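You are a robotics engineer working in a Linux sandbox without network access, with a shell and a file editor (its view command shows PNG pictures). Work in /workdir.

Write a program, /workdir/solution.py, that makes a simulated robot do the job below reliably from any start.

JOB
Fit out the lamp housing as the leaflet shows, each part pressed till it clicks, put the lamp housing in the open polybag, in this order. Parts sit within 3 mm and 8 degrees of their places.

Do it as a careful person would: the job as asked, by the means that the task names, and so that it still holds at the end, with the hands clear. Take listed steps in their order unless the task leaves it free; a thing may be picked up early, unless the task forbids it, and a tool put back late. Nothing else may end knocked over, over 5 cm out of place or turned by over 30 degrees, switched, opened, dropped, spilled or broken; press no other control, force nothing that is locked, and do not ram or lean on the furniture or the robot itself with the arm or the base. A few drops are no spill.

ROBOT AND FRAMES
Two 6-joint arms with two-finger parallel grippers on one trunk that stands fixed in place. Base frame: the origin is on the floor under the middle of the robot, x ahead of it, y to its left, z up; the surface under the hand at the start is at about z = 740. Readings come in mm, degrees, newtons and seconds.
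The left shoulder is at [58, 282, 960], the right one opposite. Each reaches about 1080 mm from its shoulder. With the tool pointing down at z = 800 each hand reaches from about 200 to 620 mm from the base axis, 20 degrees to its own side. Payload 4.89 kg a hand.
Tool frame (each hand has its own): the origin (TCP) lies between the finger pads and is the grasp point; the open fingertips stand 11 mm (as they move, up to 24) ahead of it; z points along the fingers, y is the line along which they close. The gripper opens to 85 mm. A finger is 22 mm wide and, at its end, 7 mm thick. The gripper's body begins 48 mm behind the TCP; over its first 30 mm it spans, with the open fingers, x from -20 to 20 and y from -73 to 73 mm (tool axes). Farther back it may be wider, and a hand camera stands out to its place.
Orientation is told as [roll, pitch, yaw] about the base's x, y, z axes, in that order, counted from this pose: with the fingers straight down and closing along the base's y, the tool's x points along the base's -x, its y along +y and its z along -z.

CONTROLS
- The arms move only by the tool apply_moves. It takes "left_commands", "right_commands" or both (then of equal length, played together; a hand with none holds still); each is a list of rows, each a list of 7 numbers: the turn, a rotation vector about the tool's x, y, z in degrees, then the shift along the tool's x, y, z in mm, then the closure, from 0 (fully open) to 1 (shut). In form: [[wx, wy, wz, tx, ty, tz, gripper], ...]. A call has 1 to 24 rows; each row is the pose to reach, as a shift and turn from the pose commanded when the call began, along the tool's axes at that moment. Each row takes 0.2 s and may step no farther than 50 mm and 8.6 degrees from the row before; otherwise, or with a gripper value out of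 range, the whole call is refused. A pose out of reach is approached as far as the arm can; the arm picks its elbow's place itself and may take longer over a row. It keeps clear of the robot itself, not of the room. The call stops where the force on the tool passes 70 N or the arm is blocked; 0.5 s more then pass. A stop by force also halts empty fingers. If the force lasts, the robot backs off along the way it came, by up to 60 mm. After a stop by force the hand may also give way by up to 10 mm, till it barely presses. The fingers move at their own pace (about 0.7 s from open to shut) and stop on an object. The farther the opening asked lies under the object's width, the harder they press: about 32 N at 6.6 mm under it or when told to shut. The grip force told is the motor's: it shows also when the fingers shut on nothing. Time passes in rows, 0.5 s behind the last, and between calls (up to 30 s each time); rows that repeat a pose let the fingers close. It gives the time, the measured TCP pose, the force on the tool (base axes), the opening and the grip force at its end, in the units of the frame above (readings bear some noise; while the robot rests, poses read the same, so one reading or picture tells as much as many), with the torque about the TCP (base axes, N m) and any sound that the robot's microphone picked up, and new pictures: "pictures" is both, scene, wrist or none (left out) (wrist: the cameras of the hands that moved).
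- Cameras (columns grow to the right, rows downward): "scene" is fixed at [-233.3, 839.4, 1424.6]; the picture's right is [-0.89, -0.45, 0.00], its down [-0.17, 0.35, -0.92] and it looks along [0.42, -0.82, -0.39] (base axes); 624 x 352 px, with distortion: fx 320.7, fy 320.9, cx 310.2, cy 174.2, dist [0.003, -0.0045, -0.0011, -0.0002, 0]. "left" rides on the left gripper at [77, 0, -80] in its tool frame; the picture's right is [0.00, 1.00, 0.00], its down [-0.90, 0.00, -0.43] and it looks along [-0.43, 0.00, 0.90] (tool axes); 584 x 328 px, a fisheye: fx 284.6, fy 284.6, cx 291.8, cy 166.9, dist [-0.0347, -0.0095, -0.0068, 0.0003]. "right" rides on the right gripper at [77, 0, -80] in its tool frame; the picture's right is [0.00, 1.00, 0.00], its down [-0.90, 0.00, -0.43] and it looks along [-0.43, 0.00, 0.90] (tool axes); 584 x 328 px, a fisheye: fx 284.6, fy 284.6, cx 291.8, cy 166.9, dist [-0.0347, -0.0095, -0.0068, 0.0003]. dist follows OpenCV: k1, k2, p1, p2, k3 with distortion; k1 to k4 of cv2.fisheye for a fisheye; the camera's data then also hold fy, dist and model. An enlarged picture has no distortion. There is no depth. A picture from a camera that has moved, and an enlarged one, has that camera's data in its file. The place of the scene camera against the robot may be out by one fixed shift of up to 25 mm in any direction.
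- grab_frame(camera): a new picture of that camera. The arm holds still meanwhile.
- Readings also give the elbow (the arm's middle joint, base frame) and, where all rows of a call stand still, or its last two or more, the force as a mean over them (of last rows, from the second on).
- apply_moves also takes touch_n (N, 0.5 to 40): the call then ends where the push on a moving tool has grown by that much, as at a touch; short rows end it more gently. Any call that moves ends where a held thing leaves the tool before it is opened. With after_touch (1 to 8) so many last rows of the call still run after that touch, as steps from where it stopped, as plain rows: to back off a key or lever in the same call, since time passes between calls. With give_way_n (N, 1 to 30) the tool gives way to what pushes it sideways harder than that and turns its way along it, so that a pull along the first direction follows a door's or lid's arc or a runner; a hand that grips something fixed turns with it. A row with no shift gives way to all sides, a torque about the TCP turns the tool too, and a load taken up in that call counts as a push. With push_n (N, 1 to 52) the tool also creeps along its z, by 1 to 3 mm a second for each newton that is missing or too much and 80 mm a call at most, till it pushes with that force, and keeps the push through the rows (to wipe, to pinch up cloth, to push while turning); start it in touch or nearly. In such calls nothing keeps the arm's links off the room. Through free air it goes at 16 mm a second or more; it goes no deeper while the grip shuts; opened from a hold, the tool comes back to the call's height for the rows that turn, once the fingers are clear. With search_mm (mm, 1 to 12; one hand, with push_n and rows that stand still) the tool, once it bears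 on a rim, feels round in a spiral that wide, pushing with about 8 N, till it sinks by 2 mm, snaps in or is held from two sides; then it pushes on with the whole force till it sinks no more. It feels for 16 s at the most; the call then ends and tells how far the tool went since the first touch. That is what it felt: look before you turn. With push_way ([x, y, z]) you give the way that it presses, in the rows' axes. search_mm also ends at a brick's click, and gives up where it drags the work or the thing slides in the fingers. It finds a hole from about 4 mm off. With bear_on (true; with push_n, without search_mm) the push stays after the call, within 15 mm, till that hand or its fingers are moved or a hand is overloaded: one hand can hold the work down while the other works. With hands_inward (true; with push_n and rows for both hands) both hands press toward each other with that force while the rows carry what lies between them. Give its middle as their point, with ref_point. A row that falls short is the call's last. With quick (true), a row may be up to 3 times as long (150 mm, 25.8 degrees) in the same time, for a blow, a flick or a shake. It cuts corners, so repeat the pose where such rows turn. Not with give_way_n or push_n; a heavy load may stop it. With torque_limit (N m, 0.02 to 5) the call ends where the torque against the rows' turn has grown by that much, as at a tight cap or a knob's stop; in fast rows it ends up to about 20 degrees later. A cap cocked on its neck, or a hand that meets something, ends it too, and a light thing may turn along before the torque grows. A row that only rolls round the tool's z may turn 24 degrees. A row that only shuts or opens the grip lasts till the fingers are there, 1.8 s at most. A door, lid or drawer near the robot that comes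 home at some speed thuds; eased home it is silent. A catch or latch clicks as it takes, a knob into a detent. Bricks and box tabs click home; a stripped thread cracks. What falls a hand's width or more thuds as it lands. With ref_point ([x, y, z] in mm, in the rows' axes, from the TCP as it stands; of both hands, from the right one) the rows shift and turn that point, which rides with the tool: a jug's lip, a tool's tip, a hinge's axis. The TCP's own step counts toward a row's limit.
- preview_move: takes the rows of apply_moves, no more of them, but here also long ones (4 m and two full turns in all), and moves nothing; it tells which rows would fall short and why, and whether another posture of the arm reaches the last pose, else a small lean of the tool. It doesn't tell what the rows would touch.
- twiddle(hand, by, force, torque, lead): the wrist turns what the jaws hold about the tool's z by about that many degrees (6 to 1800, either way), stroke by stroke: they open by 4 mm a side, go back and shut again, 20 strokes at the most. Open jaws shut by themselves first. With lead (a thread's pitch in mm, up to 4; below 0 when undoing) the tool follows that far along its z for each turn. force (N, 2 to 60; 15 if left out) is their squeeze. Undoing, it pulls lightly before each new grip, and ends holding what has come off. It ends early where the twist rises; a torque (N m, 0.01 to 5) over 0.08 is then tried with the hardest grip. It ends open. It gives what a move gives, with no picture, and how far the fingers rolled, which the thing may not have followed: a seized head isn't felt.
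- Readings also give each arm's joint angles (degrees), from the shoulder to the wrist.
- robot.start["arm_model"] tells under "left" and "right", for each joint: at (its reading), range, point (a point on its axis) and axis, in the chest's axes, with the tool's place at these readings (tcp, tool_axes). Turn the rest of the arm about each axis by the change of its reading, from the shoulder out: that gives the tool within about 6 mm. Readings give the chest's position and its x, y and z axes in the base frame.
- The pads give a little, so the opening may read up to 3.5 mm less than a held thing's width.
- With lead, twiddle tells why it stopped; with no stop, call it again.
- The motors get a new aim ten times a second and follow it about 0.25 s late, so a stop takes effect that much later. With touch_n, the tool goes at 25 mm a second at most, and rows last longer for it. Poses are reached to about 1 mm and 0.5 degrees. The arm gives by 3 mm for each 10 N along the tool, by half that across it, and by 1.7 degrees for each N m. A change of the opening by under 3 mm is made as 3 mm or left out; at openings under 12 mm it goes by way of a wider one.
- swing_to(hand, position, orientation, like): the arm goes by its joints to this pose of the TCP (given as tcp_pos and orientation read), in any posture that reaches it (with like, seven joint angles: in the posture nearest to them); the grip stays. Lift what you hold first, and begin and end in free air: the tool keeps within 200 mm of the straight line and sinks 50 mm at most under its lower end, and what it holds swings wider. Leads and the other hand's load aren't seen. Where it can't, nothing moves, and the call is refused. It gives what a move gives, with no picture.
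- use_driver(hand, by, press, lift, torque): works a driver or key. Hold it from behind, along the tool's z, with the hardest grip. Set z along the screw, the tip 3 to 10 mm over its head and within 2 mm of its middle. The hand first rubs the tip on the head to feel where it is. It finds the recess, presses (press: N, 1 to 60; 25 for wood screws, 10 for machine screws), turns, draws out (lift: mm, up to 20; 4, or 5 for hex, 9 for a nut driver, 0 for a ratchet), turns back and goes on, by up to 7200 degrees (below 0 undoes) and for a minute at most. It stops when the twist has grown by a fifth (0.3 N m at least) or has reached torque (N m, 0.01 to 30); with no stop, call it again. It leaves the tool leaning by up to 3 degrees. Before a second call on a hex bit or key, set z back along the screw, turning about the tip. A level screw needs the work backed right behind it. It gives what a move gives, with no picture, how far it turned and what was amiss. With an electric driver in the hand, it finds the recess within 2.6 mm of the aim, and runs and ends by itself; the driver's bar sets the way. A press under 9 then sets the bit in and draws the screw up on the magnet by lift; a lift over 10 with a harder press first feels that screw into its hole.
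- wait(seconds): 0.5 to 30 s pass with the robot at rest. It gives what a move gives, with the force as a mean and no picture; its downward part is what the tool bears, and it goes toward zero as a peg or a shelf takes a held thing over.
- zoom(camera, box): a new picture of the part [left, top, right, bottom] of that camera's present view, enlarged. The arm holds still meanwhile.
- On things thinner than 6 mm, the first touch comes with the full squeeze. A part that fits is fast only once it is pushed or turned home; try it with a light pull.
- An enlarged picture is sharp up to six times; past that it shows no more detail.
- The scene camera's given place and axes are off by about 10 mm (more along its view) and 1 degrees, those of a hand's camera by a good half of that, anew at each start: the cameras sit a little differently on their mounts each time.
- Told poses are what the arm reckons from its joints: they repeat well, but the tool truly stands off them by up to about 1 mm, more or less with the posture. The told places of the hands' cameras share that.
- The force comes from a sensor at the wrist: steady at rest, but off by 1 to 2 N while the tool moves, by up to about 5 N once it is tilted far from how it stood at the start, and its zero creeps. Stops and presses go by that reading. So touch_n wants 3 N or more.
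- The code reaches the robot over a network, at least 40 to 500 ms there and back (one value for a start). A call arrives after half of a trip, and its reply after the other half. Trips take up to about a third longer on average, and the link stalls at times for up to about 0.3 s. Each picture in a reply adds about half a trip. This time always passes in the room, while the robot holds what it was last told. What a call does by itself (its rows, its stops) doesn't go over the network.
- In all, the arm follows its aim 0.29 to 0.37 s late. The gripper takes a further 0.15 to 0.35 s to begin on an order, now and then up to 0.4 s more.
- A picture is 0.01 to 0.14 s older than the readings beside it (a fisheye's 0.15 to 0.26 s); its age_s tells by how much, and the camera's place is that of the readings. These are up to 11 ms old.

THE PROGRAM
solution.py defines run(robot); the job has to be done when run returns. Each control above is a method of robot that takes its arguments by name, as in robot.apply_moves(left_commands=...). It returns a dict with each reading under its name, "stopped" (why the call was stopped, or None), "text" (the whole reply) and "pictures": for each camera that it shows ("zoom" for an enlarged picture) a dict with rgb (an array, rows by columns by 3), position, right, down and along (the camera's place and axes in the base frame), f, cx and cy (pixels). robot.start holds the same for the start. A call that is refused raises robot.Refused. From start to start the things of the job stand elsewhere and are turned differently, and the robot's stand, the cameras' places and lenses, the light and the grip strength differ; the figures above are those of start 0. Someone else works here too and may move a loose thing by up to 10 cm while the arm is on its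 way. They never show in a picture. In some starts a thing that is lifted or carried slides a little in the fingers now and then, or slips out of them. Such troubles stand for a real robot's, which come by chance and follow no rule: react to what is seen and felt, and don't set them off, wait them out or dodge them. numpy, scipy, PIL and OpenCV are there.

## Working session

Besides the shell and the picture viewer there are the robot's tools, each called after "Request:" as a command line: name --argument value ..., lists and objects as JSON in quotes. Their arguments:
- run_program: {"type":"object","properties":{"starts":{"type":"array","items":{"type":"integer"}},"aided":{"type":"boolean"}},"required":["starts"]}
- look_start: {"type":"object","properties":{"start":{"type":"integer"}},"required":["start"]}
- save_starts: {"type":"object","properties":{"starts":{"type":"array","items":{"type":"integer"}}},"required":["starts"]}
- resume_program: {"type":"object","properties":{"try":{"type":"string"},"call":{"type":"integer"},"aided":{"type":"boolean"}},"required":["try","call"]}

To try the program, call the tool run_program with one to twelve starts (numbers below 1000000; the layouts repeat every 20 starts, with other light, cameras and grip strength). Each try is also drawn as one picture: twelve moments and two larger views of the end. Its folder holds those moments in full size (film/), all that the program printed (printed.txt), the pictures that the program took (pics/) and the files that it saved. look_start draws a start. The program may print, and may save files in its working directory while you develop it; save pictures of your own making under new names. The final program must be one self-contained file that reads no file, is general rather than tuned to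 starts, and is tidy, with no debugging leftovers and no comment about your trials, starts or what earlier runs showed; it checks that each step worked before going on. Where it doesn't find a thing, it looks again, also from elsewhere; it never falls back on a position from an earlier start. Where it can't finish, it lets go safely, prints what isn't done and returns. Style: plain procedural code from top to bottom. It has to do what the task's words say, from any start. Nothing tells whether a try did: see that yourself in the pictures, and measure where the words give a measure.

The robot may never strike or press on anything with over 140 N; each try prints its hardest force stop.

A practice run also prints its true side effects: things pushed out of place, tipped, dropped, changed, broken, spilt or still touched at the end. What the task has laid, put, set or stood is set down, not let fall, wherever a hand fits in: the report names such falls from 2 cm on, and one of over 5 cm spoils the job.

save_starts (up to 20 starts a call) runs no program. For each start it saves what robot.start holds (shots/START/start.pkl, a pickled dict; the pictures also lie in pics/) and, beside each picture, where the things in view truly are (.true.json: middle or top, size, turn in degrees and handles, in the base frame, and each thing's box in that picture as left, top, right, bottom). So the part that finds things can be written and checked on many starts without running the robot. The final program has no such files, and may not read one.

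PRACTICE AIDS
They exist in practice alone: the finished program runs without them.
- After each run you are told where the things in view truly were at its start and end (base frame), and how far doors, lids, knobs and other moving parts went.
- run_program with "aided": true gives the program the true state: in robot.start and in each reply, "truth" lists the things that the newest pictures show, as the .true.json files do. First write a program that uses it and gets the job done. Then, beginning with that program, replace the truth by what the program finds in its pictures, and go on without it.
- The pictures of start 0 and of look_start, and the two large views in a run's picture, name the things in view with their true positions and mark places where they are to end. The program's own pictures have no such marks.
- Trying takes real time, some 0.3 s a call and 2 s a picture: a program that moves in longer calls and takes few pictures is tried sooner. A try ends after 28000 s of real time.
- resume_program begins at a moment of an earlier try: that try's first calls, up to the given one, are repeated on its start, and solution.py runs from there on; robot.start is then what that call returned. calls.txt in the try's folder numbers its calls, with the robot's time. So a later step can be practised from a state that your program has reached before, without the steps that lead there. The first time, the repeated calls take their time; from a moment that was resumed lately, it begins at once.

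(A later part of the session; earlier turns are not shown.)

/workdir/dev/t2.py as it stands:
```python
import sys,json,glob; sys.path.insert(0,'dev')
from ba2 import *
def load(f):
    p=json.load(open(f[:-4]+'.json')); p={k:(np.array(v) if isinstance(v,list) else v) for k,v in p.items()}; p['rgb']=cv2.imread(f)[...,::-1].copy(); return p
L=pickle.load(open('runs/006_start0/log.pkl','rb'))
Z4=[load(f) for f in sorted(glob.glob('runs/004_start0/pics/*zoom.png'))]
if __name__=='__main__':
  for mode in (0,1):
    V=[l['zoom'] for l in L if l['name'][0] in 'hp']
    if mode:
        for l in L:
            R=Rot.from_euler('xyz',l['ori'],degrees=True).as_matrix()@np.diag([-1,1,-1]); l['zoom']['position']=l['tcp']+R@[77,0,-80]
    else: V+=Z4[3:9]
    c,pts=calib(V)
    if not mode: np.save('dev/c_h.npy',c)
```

```bash
cd /workdir && cat dev/core.py && ls dev runs shots | head -100
```

```text
import numpy as np, cv2, pickle
from scipy.spatial.transform import Rotation
np.set_printoptions(precision=1,suppress=True,linewidth=160)
UP = np.array([0., 0, 1])
DOWNWARD = np.diag([-1., 1, -1])
now = {}
grip = {'left':0,'right':0}
def unit(v): return np.asarray(v, float) / np.linalg.norm(v)
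def turn(axis, degrees): return Rotation.from_rotvec(unit(axis) * degrees, degrees=True).as_matrix()
def rotvec(R): return Rotation.from_matrix(R).as_rotvec(degrees=True)
def pose(h):
    return np.array(now[h + '_tcp_pos']), Rotation.from_euler('xyz', now[h + '_orientation'], degrees=True).as_matrix() @ DOWNWARD
def ori(r,p,y): return Rotation.from_euler('xyz',[r,p,y],degrees=True).as_matrix()@DOWNWARD
def wrist_axis(h,p,z):
    s=1 if h=='left' else -1
    w=p-242*z-[60,420*s,960]
    heading=np.arctan2(w[1],w[0])+s*np.arcsin(min(1,134/np.hypot(*w[:2])))
    m=np.array([-np.sin(heading),np.cos(heading),0])
    return w,m,unit(np.cross(z,m))
def spin(h,p,R):
    d=wrist_axis(h,p,R[:,2])[2]
    return np.degrees(np.arctan2(d@R[:,1],-d@R[:,0]))
def from_spin(h,p,z,a):
    x=-turn(z,a)@wrist_axis(h,p,z)[2]
    return np.c_[x,np.cross(z,x),z]
def brief(r,h,tag=''):
    if r['stopped']: r=dict(r,stopped='',text=r['text'].replace('; the commanded pose now lies on the row\'s line, as far along as the tool got','').replace('the force on the tool changed by as much as was asked','touch'))
    extra=[l for l in r['text'].split('\n') if not l.startswith(('left_','right_','chest','clock')) and 'allow a turn' not in l]
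    print(tag,'t',r['clock'],h[0],r[h+'_tcp_pos'],r[h+'_orientation'],'F',r[h+'_wrist_force'],'T',r[h+'_torque'],'o',r[h+'_opening'],r[h+'_finger_force'],r['stopped'] or '',extra or '')
def call(robot,h,rows,tag=None,**k):
    r=robot.apply_moves(**{h+'_commands':[[float(a) for a in row] for row in rows]},**k); now.update(r)
    if tag is not None or r['stopped'] or 'reach' in r['text']: brief(r,h,tag or '')
    return r
def move(robot,h,p,R=None,step=45,hold=0,tag=None,**k):
    p0,R0=pose(h); p=np.array(p,float)
    if R is None: R=R0
    a0,a1=spin(h,p0,R0),spin(h,p,R)
    n=max(1,int(np.ceil(np.linalg.norm(p-p0)/step)))
    while True:
        way=[(p0,R0)]+[(p0+(p-p0)*t,from_spin(h,p0+(p-p0)*t,unit(R0[:,2]*(1-t)+R[:,2]*t),a0+(a1-a0)*t)) for t in np.arange(1,n+1)/n]
        if max(np.linalg.norm(rotvec(a[1].T@b[1])) for a,b in zip(way,way[1:]))<7.5: break
        n+=1
    way+=[way[-1]]*hold
    while len(way)>1:
        part=way[1:21]; b,B=way[0]; way=way[len(part):]
        r=call(robot,h,[[*rotvec(B.T@Q),*(B.T@(q-b)),grip[h]] for q,Q in part],tag if len(way)==1 else None,**k)
        if r['stopped']: break
    return r
def place(robot,h,p,R,tag=None,**k):
    move(robot,h,p,R,hold=1,**k)
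    for _ in range(3):
        q,Q=pose(h)
        if np.linalg.norm(q-p)<.2 and np.linalg.norm(rotvec(Q.T@R))<.15: break
        move(robot,h,p,R,hold=1)
    if tag is not None: brief(now,h,tag)
def jaws(robot,h,w,tag=None,**k):
    grip[h]=float(np.clip(1-w/85,0,1))
    return call(robot,h,[[0,0,0,0,0,0,grip[h]]]*2,tag,**k)
def proj(pic,P):
    d=np.atleast_2d(P)-np.array(pic['position'])
    x,y,z=d@np.array(pic['right']),d@np.array(pic['down']),d@np.array(pic['along'])
    if pic.get('model')=='fisheye':
        r=np.hypot(x,y)+1e-9; t=np.arctan2(r,z); k=pic['dist']
        td=t*(1+k[0]*t**2+k[1]*t**4+k[2]*t**6+k[3]*t**8)
        return np.c_[pic['cx']+pic['f']*td*x/r,pic['cy']+pic['fy']*td*y/r]
    return np.c_[pic['cx']+pic['f']*x/z,pic['cy']+pic['f']*y/z]
def snap(robot,h,P,w,name):
    pic=robot.grab_frame(camera=h)['pictures'][h]
    u,v=proj(pic,P)[0]; H,W=pic['rgb'].shape[:2]
    u=np.clip(u,w/2,W-w/2); v=np.clip(v,w/2,H-w/2)
    z=robot.zoom(camera=h,box=[u-w/2,v-w/2,u+w/2,v+w/2])['pictures']['zoom']
    cv2.imwrite(name+'.png',z['rgb'][::-1,::-1,::-1]); pickle.dump((z,dict(pose=(pose('left'),pose('right')),open=(now['left_opening'],now['right_opening']))),open(name+'.pkl','wb'))
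    return z
def lookpose(P,dist,az,el):
    R=ori(0,-(90-el-25.5),az)
    cam=np.array(P)-dist*R@np.array([-.4305,0,.9026])
    return cam-R@np.array([77,0,-80.]),R
dev:
ba.py
ba2.py
c_h.npy
c_r.npy
core.py
e1.py
e10.py
e11.py
e2.py
e3.py
e4.py
e5.py
e6.py
e7.py
e8.py
e9.py
fit.py
lib0.py
mont.py
t1.py
t2.py
t3.py
t4.py
t5.py
t6.py
x.py

runs:
002_start0
003_start0
004_start0
005_start0
006_start0
007_start0
008_start0
009_start0
010_start0
011_start0
012_start0
013_start0
014_start0

shots:
0
1
10
11
12
13
14
15
16
17
18
19
2
3
4
5
6
7
8
9
```

```bash
cd /workdir && cat dev/fit.py dev/x.py dev/e6.py dev/e7.py
```

```text
def prism(profile, y0, y1):
    return np.array([[x, y, z] for x, z in profile for y in (y0, y1)], float)
def ring(r, n=16):
    a = np.arange(n) * 2 * np.pi / n
    return np.c_[r * np.cos(a), r * np.sin(a)]
CLIP = [prism(profile, s * y0, s * y1) for s in (-1, 1) for profile, y0, y1 in (
    (ring(3.35, 10), 5.1, 6.9),
    ([(1, 3), (2.9, 3), (14.5, -11.3), (10.7, -14), (3.05, -1.6)], 5.6, 6.9),
    ([(14.5, -11.3), (19.15, -22.8), (16.75, -24.2), (10.7, -14)], 5.6, 6.9))] + [prism(profile, -6.9, 6.9) for profile in (
    [(3.05, -1.6), (4.4, -.7), (12, -13.2), (10.7, -14)],
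    [(10.7, -14), (12, -13.2), (18.55, -23.15), (19.85, -25.5), (19.55, -27.7), (16.75, -24.2)],
    [(19.85, -25.5), (23.05, -27.1), (21.55, -28.25), (19.55, -27.7)])]
def camera(pic, c):
    u, _, vt = np.linalg.svd(np.c_[pic['right'], pic['down'], pic['along']])
    R = u @ vt
    return dict(pic, p=np.array(pic['position']) + R @ c[:3], R=R @ Rotation.from_rotvec(c[3:], degrees=True).as_matrix())
def project(view, P):
    d = (P - view['p']) @ view['R']
    return d[..., :2] / d[..., 2:] * view['f'] + [view['cx'], view['cy']]
def sample(image, uv):
    return cv2.remap(image, np.asarray(uv, np.float32), None, cv2.INTER_LINEAR, borderMode=cv2.BORDER_REPLICATE)
def silhouette(view, pieces, R, t):
    mask = np.zeros(view['rgb'].shape[:2], np.uint8)
    for piece in pieces:
        cv2.fillConvexPoly(mask, cv2.convexHull(np.int32(project(view, piece @ R.T + t) * 8)), 1, shift=3)
    return mask
def outline(view, pieces, R, t, spacing=6):
    mask = np.zeros(view['rgb'].shape[:2], np.uint8)
    A, B = [], []
    for piece in pieces:
        P = piece @ R.T + t
        uv = project(view, P)
        hull = cv2.convexHull(np.float32(uv), returnPoints=False).ravel()
        cv2.fillConvexPoly(mask, np.int32(uv[hull] * 8), 1, shift=3)
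        A.append(P[hull]); B.append(P[np.roll(hull, -1)])
    A, B = np.vstack(A), np.vstack(B)
    edge = project(view, B) - project(view, A)
    length = np.linalg.norm(edge, axis=1) + 1e-9
    at = np.arange(spacing / 2, length.sum(), spacing)
    k = np.searchsorted(np.cumsum(length), at)
    P = B[k] + (A[k] - B[k]) * ((np.cumsum(length)[k] - at) / length[k])[:, None]
    normal = edge[k][:, ::-1] * [1, -1] / length[k, None]
    keep = sample(mask, (project(view, P) + 2 * normal)[None])[0] == 0
    return P[keep], normal[keep]
def fit(views, pieces, R, t, reaches=(4, 3, 2, 2, 1, 1, .6), free=np.eye(6)):
    for reach in reaches:
        J, r, w = [], [], []
        for view in views:
            P, normal = outline(view, pieces, R, t)
            scale = view['f'] / np.linalg.norm(t - view['p'])
            offsets = np.linspace(-1.5, 1.5, 31) * reach
            uv = project(view, P)
            line = sample(view['like'], uv[:, None] + normal[:, None] * offsets[:, None] * scale)
            drop = np.nan_to_num(sum(line[:, 5 - k:26 - k] - line[:, 5 + k:26 + k] for k in (1, 2, 3, 4, 5))) / 5
            drop = np.maximum(drop, 0) * np.exp(-.7 * (offsets[5:26] / reach) ** 2)
            peak = np.where(drop > .7 * drop.max(1, keepdims=True), drop, 0)
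            found = peak @ offsets[5:26] / (peak.sum(1) + 1e-9)
            moves = [np.broadcast_to(e, P.shape) for e in np.eye(3)] + [np.cross(e, P - t) / 15 for e in np.eye(3)]
            J.append(np.stack([((project(view, P + .1 * m) - uv) * normal).sum(1) * 10 / scale for m in moves], 1))
            r.append(found); w.append(drop.max(1))
        J, r, w = np.vstack(J) @ free.T, np.concatenate(r), np.concatenate(w)
        step = np.zeros(len(free))
        for _ in range(3):
            k = w / (1 + ((r - J @ step) / (.4 * reach)) ** 2)
            step = np.linalg.solve((J.T * k) @ J + .5 * np.eye(len(free)), (J.T * k) @ r)
        step = step @ free
        t, R = t + step[:3], Rotation.from_rotvec(step[3:] / 15).as_matrix() @ R
    return R, t
def blackness(view):
    im = cv2.GaussianBlur(view['rgb'].astype(np.float32), (0, 0), 1.2)
    table = np.median(im.reshape(-1, 3), 0)
    warm = np.log((im[..., 0] + 8) / (im[..., 2] + 8))
    level = im.mean(2) / table.mean()
    like = np.maximum(np.clip((.28 - warm) / .2 + .5, 0, 1) * np.clip((1. - level) / .2 + .5, 0, 1), np.clip((.25 - level) / .1 + .5, 0, 1))
    return like.astype(np.float32)
def overlay(view, pieces, R, t):
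    im = (255 * (view['rgb'][..., ::-1] / 255) ** .6).astype(np.uint8).copy()
    for u, v in project(view, outline(view, pieces, R, t, 4)[0]): cv2.circle(im, (int(round(u)), int(round(v))), 1, (0, 255, 0), -1)
    return im
def find_clip(views, centre):
    best = []
    mid = np.array([10, 0, -12.5])
    for heading in range(0, 360, 30):
        for roll in range(0, 360, 90):
            R = turn(UP, heading) @ turn([1, 0, 0], roll) @ turn([0, 1, 0], -49)
            R, t = fit(views, CLIP, R, centre - R @ mid, (6, 5, 4, 3, 2, 1))
            best.append((agreement(views, CLIP, R, t), R, t))
    best.sort(key=lambda b: -b[0])
    out = []
    for s, R, t in best[:6]:
        R, t = fit(views, CLIP, R, t, (2, 2, 1, 1, 1, .6, .6, .6))
        out.append((agreement(views, CLIP, R, t), R, t))
    out.sort(key=lambda b: -b[0])
    return out
def agreement(views, pieces, R, t):
    both = either = 0
    for view in views:
        mask = silhouette(view, pieces, R, t) > 0
        seen = view['like'] > .5
        n, labels = cv2.connectedComponents(seen.astype(np.uint8))
        touched = np.zeros(n, bool); touched[labels[mask]] = True; touched[0] = False
        seen = touched[labels]
        both += (mask & seen).sum(); either += (mask | seen).sum()
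    return both / max(either, 1)
CAL=np.array([0.27,4.7+.45,-6.16+1*-1,0.77,0.35,-0.14]); CAL=np.array([0.27,4.7-.47,-6.16-1,0.77,0.35,-0.14])
O=np.array([712.68,-.3,740.])
FLAT=turn([0,1,0],-49)
def tip(w): return np.interp(w,[0,16,28.5,40.6,55.4,70.6,85],[24.1,24.2,23.6,22.3,20,16.2,10.8])
cnt=[0]
def views(robot,h,P,azels,w=100,d=175):
    V=[]
    for az,el in azels:
        move(robot,h,*lookpose(P,d,az,el),hold=3)
        cnt[0]+=1
        v=camera(snap(robot,h,P,w,f'w{cnt[0]:02d}'),CAL); v['like']=blackness(v); V.append(v)
    return V
def seeclip(robot,h,P):
    V=views(robot,h,np.array(P,float),[(0,64),(-60,50)])
    s,R,t=find_clip(V,np.array(P,float))[0]
    cv2.imwrite(f'fit{cnt[0]:02d}.png',np.hstack([overlay(v,CLIP,R,t) for v in V]))
    print('clip',round(s,3),t+R@[10,0,-12.5],'yaw',np.degrees(np.arctan2(R[1,0],R[0,0])).round(1),'tilt',np.degrees(np.arccos(R[2,2])).round(1))
    return R,t
def truth(name):
    print([(t['centre'],t['yaw'],t['tilt']) for t in now.get('truth',[]) if name in t['name']])
def run(robot):
    now.update(robot.start); h='left'
    move(robot,'right',[450,-500,1150],ori(0,0,0))
    R,t=seeclip(robot,h,[560,12,747])
    F=R@FLAT.T   # flat frame: u,w,h
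    u,n=F[:,0],F[:,2]; u=unit(u*[1,1,0]); n=unit(n*[1,1,0])
    z=-UP; x=n if n[0]<0 else -n; G=np.c_[x,np.cross(z,x),z]
    p=t+16.15*u+n*(-3.3-2+11); p[2]=740+1+tip(39)
    jaws(robot,h,50); place(robot,h,p+40*UP,G); place(robot,h,p,G,tag='down')
    jaws(robot,h,0,'shut')
    move(robot,h,p+60*UP,G,tag='lift'); snap(robot,h,p+40*UP,110,'held1')
    T=turn(np.cross(n,UP),50)
    edge=t+16.15*u-3.3*n; edge[2]=740
    spot=np.array([500,230,742.])
    q=spot+T@(p-edge)
    move(robot,h,q+50*UP,T@G); place(robot,h,q+3*UP,T@G)
    move(robot,h,q-3*UP,T@G,step=1.5,touch_n=3,tag='set')
    jaws(robot,h,50,'open',pictures='wrist'); truth('clip')
    move(robot,h,pose(h)[0]+60*UP)
    R,t=seeclip(robot,h,spot); truth('clip')
    pickle.dump((R,t),open('pose.pkl','wb')); print(R.tolist(),t.tolist())
def run(robot):
    now.update(robot.start); h='left'
    R,t=np.array([[-0.21645865396686556, 0.9517169209289453, 0.21767074571559103], [-0.6551420272086271, -0.3069010544524762, 0.6903627068149978], [0.723833251037713, 0.006829728653970305, 0.689941142053936]]),np.array([510.42, 243.28, 744.47])
    a=np.degrees(np.arctan2(R[1,0],R[0,0])); R=turn(UP,a)@turn([0,1,0],-48); t[2]=743.4
    Gc=turn([0,1,0],25)@DOWNWARD      # tool in clip frame, camera on lug side
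    corner=np.array([6,0,-10.3]); pc=corner-11*Gc[:,0]-tip(14)*Gc[:,2]
    p,G=t+R@pc,R@Gc
    print('corner z',(t+R@corner)[2])
    jaws(robot,h,26); move(robot,h,p+50*UP,G); place(robot,h,p+10*UP,G); place(robot,h,p,G,tag='down')
    jaws(robot,h,0,'shut')
    p1,G1=pose(h); Rg,tg=G1.T@R,G1.T@(t-p1)
    move(robot,h,p+100*UP,G,tag='lift')
    Rs=turn(UP,90); ts=O+[0,66.8,66.5]
    G=Rs@Rg.T; p=ts-G@tg
    place(robot,h,p+40*UP,G); place(robot,h,p+9*UP,G,tag='above')
    v=camera(snap(robot,h,ts,98,'above'),CAL); p1,G1=pose(h); cv2.imwrite('ov.png',overlay(v,CLIP,G1@Rg,p1+G1@tg))
    for k in range(16):
        r=call(robot,h,[[0,0,0,*(G.T@-UP),1]]*2,tag=f'{8-k}')
        if r['left_wrist_force'][2]>30: break
    snap(robot,h,ts,98,'pressed'); truth('clip')
```

```bash
cd /workdir && cat dev/e9.py dev/e10.py dev/ba2.py dev/t3.py dev/mont.py; cat shots/0/pics/*left.true.json | head -120
```

```text
def press(robot,h,lim=34):
    G=pose(h)[1]; f0=now[h+'_wrist_force'][2]
    move(robot,h,pose(h)[0]-14*UP,step=1.5,touch_n=3,tag='touch')
    for k in range(22):
        r=call(robot,h,[[0,0,0,*(G.T@-UP),1]]*2)
        print('   ',r[h+'_tcp_pos'],r[h+'_wrist_force'],[l for l in r['text'].split('\n') if 'heard' in l] or '')
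        if r[h+'_wrist_force'][2]-f0>lim or 'heard' in r['text']: break
def run(robot):
    now.update(robot.start); h='left'; grip[h]=1
    jaws(robot,h,22,'open'); p,G=pose(h); move(robot,h,p-G[:,2]*60)
    for name,c,yaw,w,lift,seat in (('grommet',[842.5,173],0,18,8.5,[0,0,62.3]),('block',[537.3,101],16-90,30,7,[-34,0,69.8]),('cover',[748.4,328],179-90,42,8,[-34,0,69.8]),('driver',[784.4,206],-82+90,66,8,[33,0,69.8])):
        G=ori(0,0,yaw); p=np.array([*c,740+lift+tip(w)])
        move(robot,h,[*pose(h)[0][:2],900]); jaws(robot,h,w+12); move(robot,h,[*c,900],G); place(robot,h,p+25*UP,G); place(robot,h,p,G); jaws(robot,h,0,name)
        move(robot,h,[*c,900],G)
        G=ori(0,0,0); p=O+seat+UP*(lift+tip(w))
        move(robot,h,[*p[:2],900],G); place(robot,h,p+(22 if name=='cover' else 10)*UP,G)
        print('expect',p)
        if name=='cover': move(robot,h,p+10*UP,G,step=1.5,touch_n=3)
        press(robot,h)
        jaws(robot,h,w+8,'open'); move(robot,h,pose(h)[0]+50*UP); snap(robot,h,O+seat,130,name); truth(name)
def run(robot):
    now.update(robot.start); h='left'
    move(robot,h,[450,450,1100],ori(0,0,0)); h='right'
    G=ori(0,0,0); p=np.array([712,-40,815+tip(3)])
    jaws(robot,h,16); move(robot,h,p+80*UP,G); place(robot,h,p+30*UP,G); place(robot,h,p,G,tag='down'); jaws(robot,h,0,'shut')
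    for k in (5,10,20,40,80,125): move(robot,h,p+k*UP,G,step=5,hold=2,tag=f'up{k}')
    snap(robot,h,[712,0,900],260,'up'); truth('housing')
    q=p+[0,-290,0]
    move(robot,h,q+125*UP,G,step=20,hold=2,tag='over'); snap(robot,h,[712,-290,900],300,'over');  truth('housing')
    move(robot,h,q-10*UP,G,step=10,hold=2,tag='low')
    move(robot,h,q-40*UP,G,step=1.5,touch_n=4,tag='touch')
    now.update(robot.wait(seconds=1)); brief(now,h)
    jaws(robot,h,16,'open'); move(robot,h,q+150*UP,G,step=20,hold=2,tag='up'); snap(robot,h,[712,-290,780],300,'end'); truth('housing')
import sys; sys.path.insert(0,'dev')
from ba import *
np.set_printoptions(precision=2,suppress=True,linewidth=150)
res=.1
def templ(kind):
    g=np.arange(-40,41)*res; X,Y=np.meshgrid(g,g); r=np.hypot(X,Y)
    if kind=='screw':
        t=np.where(r<2.7,1.,0.); t[(np.maximum(abs(X),abs(Y))<1.7)&(np.minimum(abs(X),abs(Y))<.4)]=0.4
    elif kind=='cross':
        t=np.where((np.maximum(abs(X),abs(Y))<1.7)&(np.minimum(abs(X),abs(Y))<.4),0.,1.)[26:-26,26:-26]
    else: t=np.where(r<1.4,0.,1.)[12:-12,12:-12]
    return cv2.GaussianBlur(t.astype(np.float32),(0,0),2.5)
def find(v,c,P,kind,rad):
    t=templ(kind); half=rad+len(t)//2*res
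    im,uv=ortho(v,c,P[0],P[1],P[2],half,res)
    g=np.log(im.astype(np.float32).mean(2)+20)
    m=cv2.matchTemplate(g,t,cv2.TM_CCOEFF_NORMED); i,j=np.unravel_index(m.argmax(),m.shape)
    return uv[i+len(t)//2,j+len(t)//2],m.max()
def calib(V,c=None):
    pts=np.array([[712+14,66.7,808],[712-14,66.7,808],[712+14,-66.7,808],[712-14,-66.7,808],[712-32,34,808.7],[712-32,-34,808.7]])
    kinds=['screw']*4+['boss']*2
    c=np.zeros(6)
    for rad in (7,3,1.2,1):
        obs=[]
        for i,v in enumerate(V):
            for k in range(6):
                uv,s=find(v,c,pts[k],kinds[k] if rad>2 or k>3 else 'cross',rad)
                if s>.5: obs.append((i,k,uv,s))
        def f(x): return np.concatenate([(proj(V[i],x[:6],x[6:].reshape(-1,3)[k])[0]-uv)*240/V[i]['f'] for i,k,uv,s in obs])
        r=least_squares(f,np.r_[c,pts.ravel()],loss='soft_l1',f_scale=.2); c=r.x[:6]; pts=r.x[6:].reshape(-1,3)
    e=r.fun.reshape(-1,2)
    print(len(obs),'c',c,'rms',np.sqrt((e**2).mean())); print(pts-[712,0,0])
    print([np.round(np.mean([e[n] for n,o in enumerate(obs) if o[0]==i],0),2).tolist() for i in range(len(V))])
    print('sd',np.sqrt(np.diag(np.linalg.inv(r.jac.T@r.jac)))[:9]*.2)
    return c,pts
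if __name__=='__main__':
    L=pickle.load(open('runs/006_start0/log.pkl','rb'))
    for pre in 'hr':
        V=[l['zoom'] for l in L if l['name'][0]==pre]
        c,pts=calib(V); np.save(f'dev/c_{pre}.npy',c)
    for l in L[::4]:
        R=Rot.from_euler('xyz',l['ori'],degrees=True).as_matrix()@np.diag([-1,1,-1]); print(l['hand'],R.T@(l['fish']['position']-np.array(l['tcp'])),R.T@l['fish']['along']*100,l['zoom']['position']-l['fish']['position'])
import sys; sys.path.insert(0,'dev')
from t2 import *
c=np.load('dev/c_h.npy'); O=np.array([712.68,-.3,0])
D={l['name']:l['zoom'] for l in L}
def plane(v,P,a,b,ha,hb,res,step=5,gain=1,c=c):
    ga=np.arange(-ha,ha+1e-6,res); gb=np.arange(-hb,hb+1e-6,res); A,B=np.meshgrid(ga,-gb)
    uv=proj(v,c,np.array(P)+A.reshape(-1,1)*np.array(a)+B.reshape(-1,1)*np.array(b)).astype(np.float32).reshape(*A.shape,2)
    im=cv2.remap(v['rgb'],uv,None,cv2.INTER_CUBIC)[...,::-1].copy()
    if gain!=1: im=(255*(im/255.)**(1/gain)).astype(np.uint8)
    o=im.copy()
    for k in range(-int(ha//step),int(ha//step)+1):
        x=int(round((k*step+ha)/res)); cv2.line(o,(x,0),(x,im.shape[0]),(0,0,255) if k==0 else (0,255,0),1); cv2.putText(im,str(k*step),(x-8,10),0,.35,(255,255,0))
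    for k in range(-int(hb//step),int(hb//step)+1):
        y=int(round((-k*step+hb)/res)); cv2.line(o,(0,y),(im.shape[1],y),(0,0,255) if k==0 else (0,255,0),1); cv2.putText(im,str(k*step),(0,y+4),0,.35,(255,255,0))
    return cv2.addWeighted(im,.75,o,.25,0)
if __name__=='__main__':
    # height of rims: photo-consistency of edges
    for name,cx,cy,ha,hb in(('block rim',-33,0,13,18),('driver rim corner',22,34,5,5),('driver pad',37,0,14,22),('hole',0,0,6,6),('tab foot',0,-48,10,3)):
        sc=[]
        zs=np.arange(803,820,.25)
        for z in zs:
            ims=[]
            for n in ['h0','h1','h3','h4','h5','h7','h8','h9']:
                g=plane(D[n],O+[cx,cy,z],[0,-1,0],[1,0,0],hb,ha,.25,step=500).mean(2).astype(np.float32)
                g=cv2.GaussianBlur(g,(0,0),1)-cv2.GaussianBlur(g,(0,0),4); ims.append(g/g.std())
            sc.append(np.mean(ims,0).std())
        sc=np.array(sc); print(name,[(zs[i],round(float(sc[i]),2)) for i in range(1,len(zs)-1) if sc[i]>sc[i-1] and sc[i]>sc[i+1]])
    a=plane(D['p1'],O+[-33,0,813],[0,-1,0],[1,0,0],22,22,.08,gain=1)
    b=plane(D['p2'],O+[36,0,813],[0,-1,0],[1,0,0],44,22,.08)
    s=plane(Z4[7],O+[0,66.8,808.5],[1,0,0],[0,-1,0],22,22,.08)
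    e=plane(Z4[5],O+[0,66.8+4,805],[1,0,0],[0,0,1],22,22,.08)
    f=plane(D['p3'],O+[-12,-45,820],[0,-1,0],[0,0,1],22,22,.08)
    cv2.imwrite('v/m.png',np.vstack([np.hstack([a,b,a[:,:1]]),np.hstack([s,e,f])]))
import sys,cv2,numpy as np
out=sys.argv[1]; cols=int(sys.argv[2]); sc=float(sys.argv[3]); ims=[cv2.imread(f) for f in sys.argv[4:]]
ims=[cv2.resize(i,None,fx=sc,fy=sc,interpolation=cv2.INTER_CUBIC if sc>1 else cv2.INTER_AREA) for i in ims]
h=max(i.shape[0] for i in ims); w=max(i.shape[1] for i in ims)
rows=-(-len(ims)//cols); M=np.zeros((rows*h,cols*w,3),np.uint8)
for k,i in enumerate(ims): M[k//cols*h:k//cols*h+i.shape[0],k%cols*w:k%cols*w+i.shape[1]]=i
cv2.imwrite(out,M)
{"time_s": 0.0, "things": [{"name": "spring clip", "centre": [637.0, 334.0, 747.0], "size": [26.0, 14.0, 31.0], "yaw": -128.0, "tilt": 135, "foot_top_z": [726.0, 767.0], "box": [308, 161, 328, 177]}, {"name": "spring clip", "centre": [560.0, 12.0, 747.0], "size": [26.0, 14.0, 31.0], "yaw": -160.0, "tilt": 90, "foot_top_z": [740.0, 754.0], "box": [142, 128, 162, 138]}, {"name": "cable grommet", "centre": [842.0, 173.0, 749.0], "size": [18.0, 18.0, 18.0], "yaw": -3.0, "tilt": 0, "foot_top_z": [740.0, 759.0], "box": [239, 248, 247, 257]}, {"name": "terminal block", "centre": [537.0, 101.0, 748.0], "size": [30.0, 20.0, 16.0], "yaw": 16.0, "tilt": 0, "foot_top_z": [740.0, 756.0], "box": [183, 109, 201, 129]}, {"name": "terminal cover", "centre": [748.0, 328.0, 751.0], "size": [42.0, 32.0, 22.0], "yaw": 179.0, "tilt": 0, "foot_top_z": [740.0, 762.0], "box": [304, 208, 322, 230]}, {"name": "lamp driver", "centre": [784.0, 206.0, 751.0], "size": [66.0, 32.0, 22.0], "yaw": -82.0, "tilt": 0, "foot_top_z": [740.0, 762.0], "box": [238, 221, 272, 242]}, {"name": "lamp housing", "centre": [712.0, 0.0, 802.0],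 "size": [172.0, 172.0, 64.0], "yaw": -90.0, "tilt": 0, "foot_top_z": [770.0, 834.0], "handles": [[712.0, -40.0, 824.0]], "box": [119, 169, 195, 243]}, {"name": "open polybag", "centre": [712.0, -290.0, 779.0], "corners": [[827.0, -405.0, 740.0], [827.0, -175.0, 740.0], [597.0, -175.0, 795.0], [597.0, -405.0, 740.0]], "top_z": 850.0, "box": [17, 149, 120, 267]}]}
```

View /workdir/start0/pics/000_scene.png

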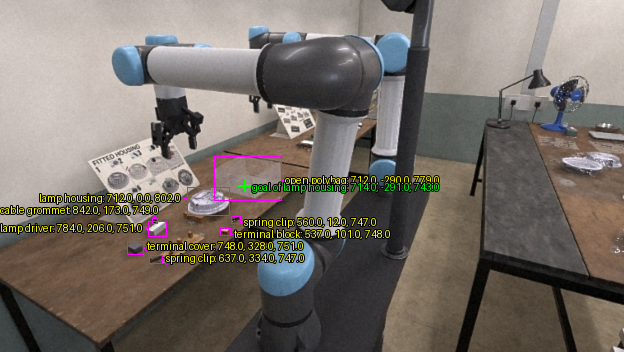

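```bash
cd /workdir && python3 dev/mont.py v/m.png 3 0.9 $(for i in 0 1 2 3 4 5; do ls shots/$i/pics/*left.png shots/$i/pics/*right.png shots/$i/pics/*scene.png; done) && python3 - <<'E'
import pickle,json,glob
for i in range(20):
    s=pickle.load(open(f'shots/{i}/start.pkl','rb'))
    th={}
    for f in glob.glob(f'shots/{i}/pics/*.true.json'):
        for t in json.load(open(f))['things']:
            th[(t['name'],tuple(t['centre']))]=t
    H=[t for t in th.values() if t['name']=='lamp housing'][0]['centre']
    print(i,'H',H[:2],'L',s['left_tcp_pos'],'R',s['right_tcp_pos'])
    print('   ',[(t['name'].split()[-1],int(t['centre'][0]-H[0]),int(t['centre'][1]-H[1]),int(t['centre'][2]),t.get('yaw'),t.get('tilt')) for t in th.values() if t['name'] not in('lamp housing','open polybag')])
print(s.keys())
E
```

```text
0 H [712.0, 0.0] L [485.7, 280.3, 1142.7] R [527.2, -190.2, 1168.5]
    [('clip', -75, 334, 747, -128.0, 135), ('clip', -152, 12, 747, -160.0, 90), ('grommet', 130, 173, 749, -3.0, 0), ('block', -175, 101, 748, 16.0, 0), ('cover', 36, 328, 751, 179.0, 0), ('driver', 72, 206, 751, -82.0, 0)]
1 H [762.0, -100.0] L [506.6, 240.2, 1095.2] R [496.7, -259.5, 1104.4]
    [('clip', 140, 422, 747, 16.0, 90), ('clip', -130, 104, 747, -157.0, 90), ('block', 71, 340, 748, 48.0, 0), ('cover', 109, 153, 751, -121.0, 0), ('driver', 177, 237, 751, 124.0, 0)]
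2 H [612.0, 50.0] L [525.8, 329.4, 1160.1] R [558.7, -40.2, 1074.5]
    [('clip', 2, 155, 747, -99.0, 90), ('clip', -151, 177, 747, -113.0, 90), ('grommet', 70, 336, 749, 147.0, 0), ('block', -133, 48, 748, 4.0, 0), ('cover', -39, 423, 751, 172.0, 0), ('driver', 77, 179, 751, -91.0, 0)]
3 H [712.0, 50.0] L [567.5, 358.3, 1140.3] R [578.3, -158.7, 1125.1]
    [('clip', -116, 306, 755, -171.0, 90), ('clip', 34, 216, 747, 132.0, 90), ('grommet', -138, 360, 749, -34.0, 0), ('block', -167, 138, 748, 8.0, 0), ('cover', 38, 150, 751, 38.0, 0), ('driver', -31, 391, 751, 153.0, 0)]
4 H [712.0, 50.0] L [590.2, 397.5, 1088.6] R [467.7, -81.2, 1156.1]
    [('clip', -93, 257, 755, 153.0, 90), ('clip', -13, 278, 747, 15.0, 90), ('grommet', 181, 342, 749, -12.0, 0), ('block', -122, 75, 748, -136.0, 0), ('cover', 13, 361, 751, -28.0, 0), ('driver', 2, 175, 751, 151.0, 0)]
5 H [562.0, 100.0] L [622.0, 463.1, 1068.9] R [556.2, -66.1, 1107.0]
    [('clip', -175, 267, 747, 2.0, 90), ('clip', 231, 290, 747, 36.0, 90), ('grommet', 96, 129, 749, 75.0, 0), ('block', 97, 325, 748, 8.0, 0), ('cover', 39, 190, 751, -168.0, 0), ('driver', -154, 13, 751, -30.0, 0), ('leaflet', 251, -31, 873, -96.0, 0)]
6 H [712.0, -50.0] L [498.5, 256.0, 1071.9] R [557.2, -202.4, 1167.5]
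    [('clip', 164, 126, 747, -75.0, 90), ('clip', 54, 184, 747, -88.0, 90), ('grommet', -181, 133, 749, -95.0, 0), ('block', 45, 141, 748, 8.0, 0), ('cover', -5, 377, 751, 157.0, 0), ('driver', -155, 56, 751, -55.0, 0)]
7 H [712.0, 50.0] L [487.1, 354.6, 1094.9] R [537.0, -159.3, 1103.9]
    [('clip', -35, 386, 747, -104.0, 90), ('clip', 69, 143, 747, 69.0, 90), ('grommet', 57, 186, 749, 3.0, 0), ('block', -128, -16, 748, -179.0, 0), ('cover', 35, 322, 751, 93.0, 0), ('driver', 125, 42, 751, 91.0, 0)]
8 H [612.0, -50.0] L [580.8, 289.1, 1160.5] R [629.6, -242.8, 1081.3]
    [('clip', -114, 369, 747, 147.0, 90), ('clip', 57, 237, 747, 70.0, 90), ('grommet', -30, 308, 749, 36.0, 0), ('block', 101, 288, 748, -12.0, 0), ('cover', 219, 340, 751, 52.0, 0), ('driver', -125, 86, 751, 77.0, 0)]
9 H [712.0, 50.0] L [521.9, 369.0, 1115.1] R [464.1, -98.2, 1168.7]
    [('clip', 7, 310, 747, -45.0, 90), ('clip', -99, 338, 747, -87.0, 137), ('grommet', 130, 174, 749, -176.0, 0), ('block', 91, 121, 748, -21.0, 0), ('cover', -176, 221, 751, -57.0, 0), ('driver', -61, 136, 751, 39.0, 0)]
10 H [712.0, 0.0] L [565.8, 220.9, 1169.9] R [532.3, -175.6, 1074.9]
    [('clip', 145, 65, 747, -165.0, 90), ('clip', -140, 307, 748, 36.0, 63), ('grommet', 61, 322, 749, 28.0, 0), ('block', -56, 363, 748, -87.0, 0), ('cover', 54, 184, 751, -106.0, 0), ('driver', -155, 104, 751, 78.0, 0)]
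11 H [712.0, 100.0] L [529.3, 388.6, 1109.5] R [469.1, -73.8, 1165.1]
    [('clip', -1, 301, 747, 14.0, 90), ('clip', -149, 289, 743, -83.0, 122), ('grommet', 35, 220, 749, 126.0, 0), ('block', -168, 348, 748, 152.0, 0), ('cover', 12, 159, 751, -166.0, 0), ('driver', 51, 423, 751, -27.0, 0)]
12 H [562.0, 50.0] L [456.7, 325.3, 1144.1] R [558.2, -47.4, 1088.5]
    [('clip', 154, 393, 747, -87.0, 90), ('clip', -188, 256, 747, 178.0, 90), ('grommet', -8, 164, 749, 139.0, 0), ('block', 74, 157, 748, 136.0, 0), ('cover', 55, 263, 751, -146.0, 0), ('driver', -4, 413, 751, 95.0, 0), ('leaflet', 290, 115, 873, -84.0, 0)]
13 H [612.0, 50.0] L [473.7, 385.4, 1138.6] R [556.6, -64.3, 1083.0]
    [('clip', 0, 334, 747, -113.0, 90), ('clip', 30, 160, 747, -16.0, 90), ('grommet', -179, 164, 749, -65.0, 0), ('block', -113, -37, 748, -40.0, 0), ('cover', 17, 268, 751, 102.0, 0), ('driver', 112, 149, 751, -161.0, 0)]
14 H [662.0, -100.0] L [552.0, 236.8, 1112.2] R [519.5, -209.8, 1103.8]
    [('clip', 203, 158, 747, -43.0, 90), ('clip', -123, 335, 745, 131.0, 117), ('grommet', 230, 258, 749, 9.0, 0), ('block', -47, 139, 748, -36.0, 0), ('cover', 15, 185, 751, 143.0, 0), ('driver', 93, 242, 751, -76.0, 0)]
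15 H [712.0, 100.0] L [544.1, 333.4, 1141.5] R [550.0, -105.8, 1064.3]
    [('clip', -131, 243, 755, 159.0, 90), ('clip', -144, 405, 747, 0.0, 90), ('grommet', 165, 120, 749, -176.0, 0), ('block', 127, 317, 748, -173.0, 0), ('cover', 4, 364, 751, 124.0, 0), ('driver', 135, -92, 751, 84.0, 0)]
16 H [662.0, -50.0] L [497.0, 261.1, 1159.2] R [545.1, -130.0, 1114.1]
    [('clip', -23, 363, 747, -18.0, 90), ('clip', 16, 307, 747, -157.0, 90), ('grommet', -22, 156, 749, -129.0, 0), ('block', -141, 121, 748, 137.0, 0), ('cover', 117, 416, 751, 121.0, 0), ('driver', 37, 455, 751, -157.0, 0)]
17 H [612.0, -100.0] L [621.4, 205.8, 1070.3] R [588.5, -268.5, 1131.2]
    [('clip', -122, 212, 751, 126.0, 122), ('clip', 147, 274, 747, -47.0, 90), ('grommet', -160, -25, 749, 59.0, 0), ('block', 59, 255, 748, -112.0, 0), ('cover', 181, 391, 751, 4.0, 0), ('driver', 85, 167, 751, -32.0, 0)]
18 H [662.0, -50.0] L [555.1, 299.0, 1118.4] R [521.8, -204.9, 1135.2]
    [('clip', -117, 336, 745, -56.0, 125), ('clip', 97, 198, 747, -7.0, 90), ('grommet', -17, 334, 749, 16.0, 0), ('block', 41, 365, 748, -79.0, 0), ('cover', -144, 1, 751, -58.0, 0), ('driver', 2, 181, 751, 103.0, 0)]
19 H [662.0, 0.0] L [577.7, 268.2, 1102.2] R [575.0, -223.7, 1153.4]
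    [('clip', -171, 37, 747, -12.0, 90), ('clip', 10, 286, 747, 146.0, 90), ('grommet', 59, 125, 749, -177.0, 0), ('block', 142, 388, 748, -42.0, 0), ('cover', -2, 187, 751, -140.0, 0), ('driver', 68, 286, 751, 92.0, 0)]
dict_keys(['stopped', 'text', 'clock', 'left_tcp_pos', 'left_orientation', 'left_wrist_force', 'left_torque', 'left_opening', 'left_finger_force', 'left_joint angles', 'left_elbow', 'right_tcp_pos', 'right_orientation', 'right_wrist_force', 'right_torque', 'right_opening', 'right_finger_force', 'right_joint angles', 'right_elbow', 'chest position', 'chest axes', 'pictures', 'arm_model'])
```

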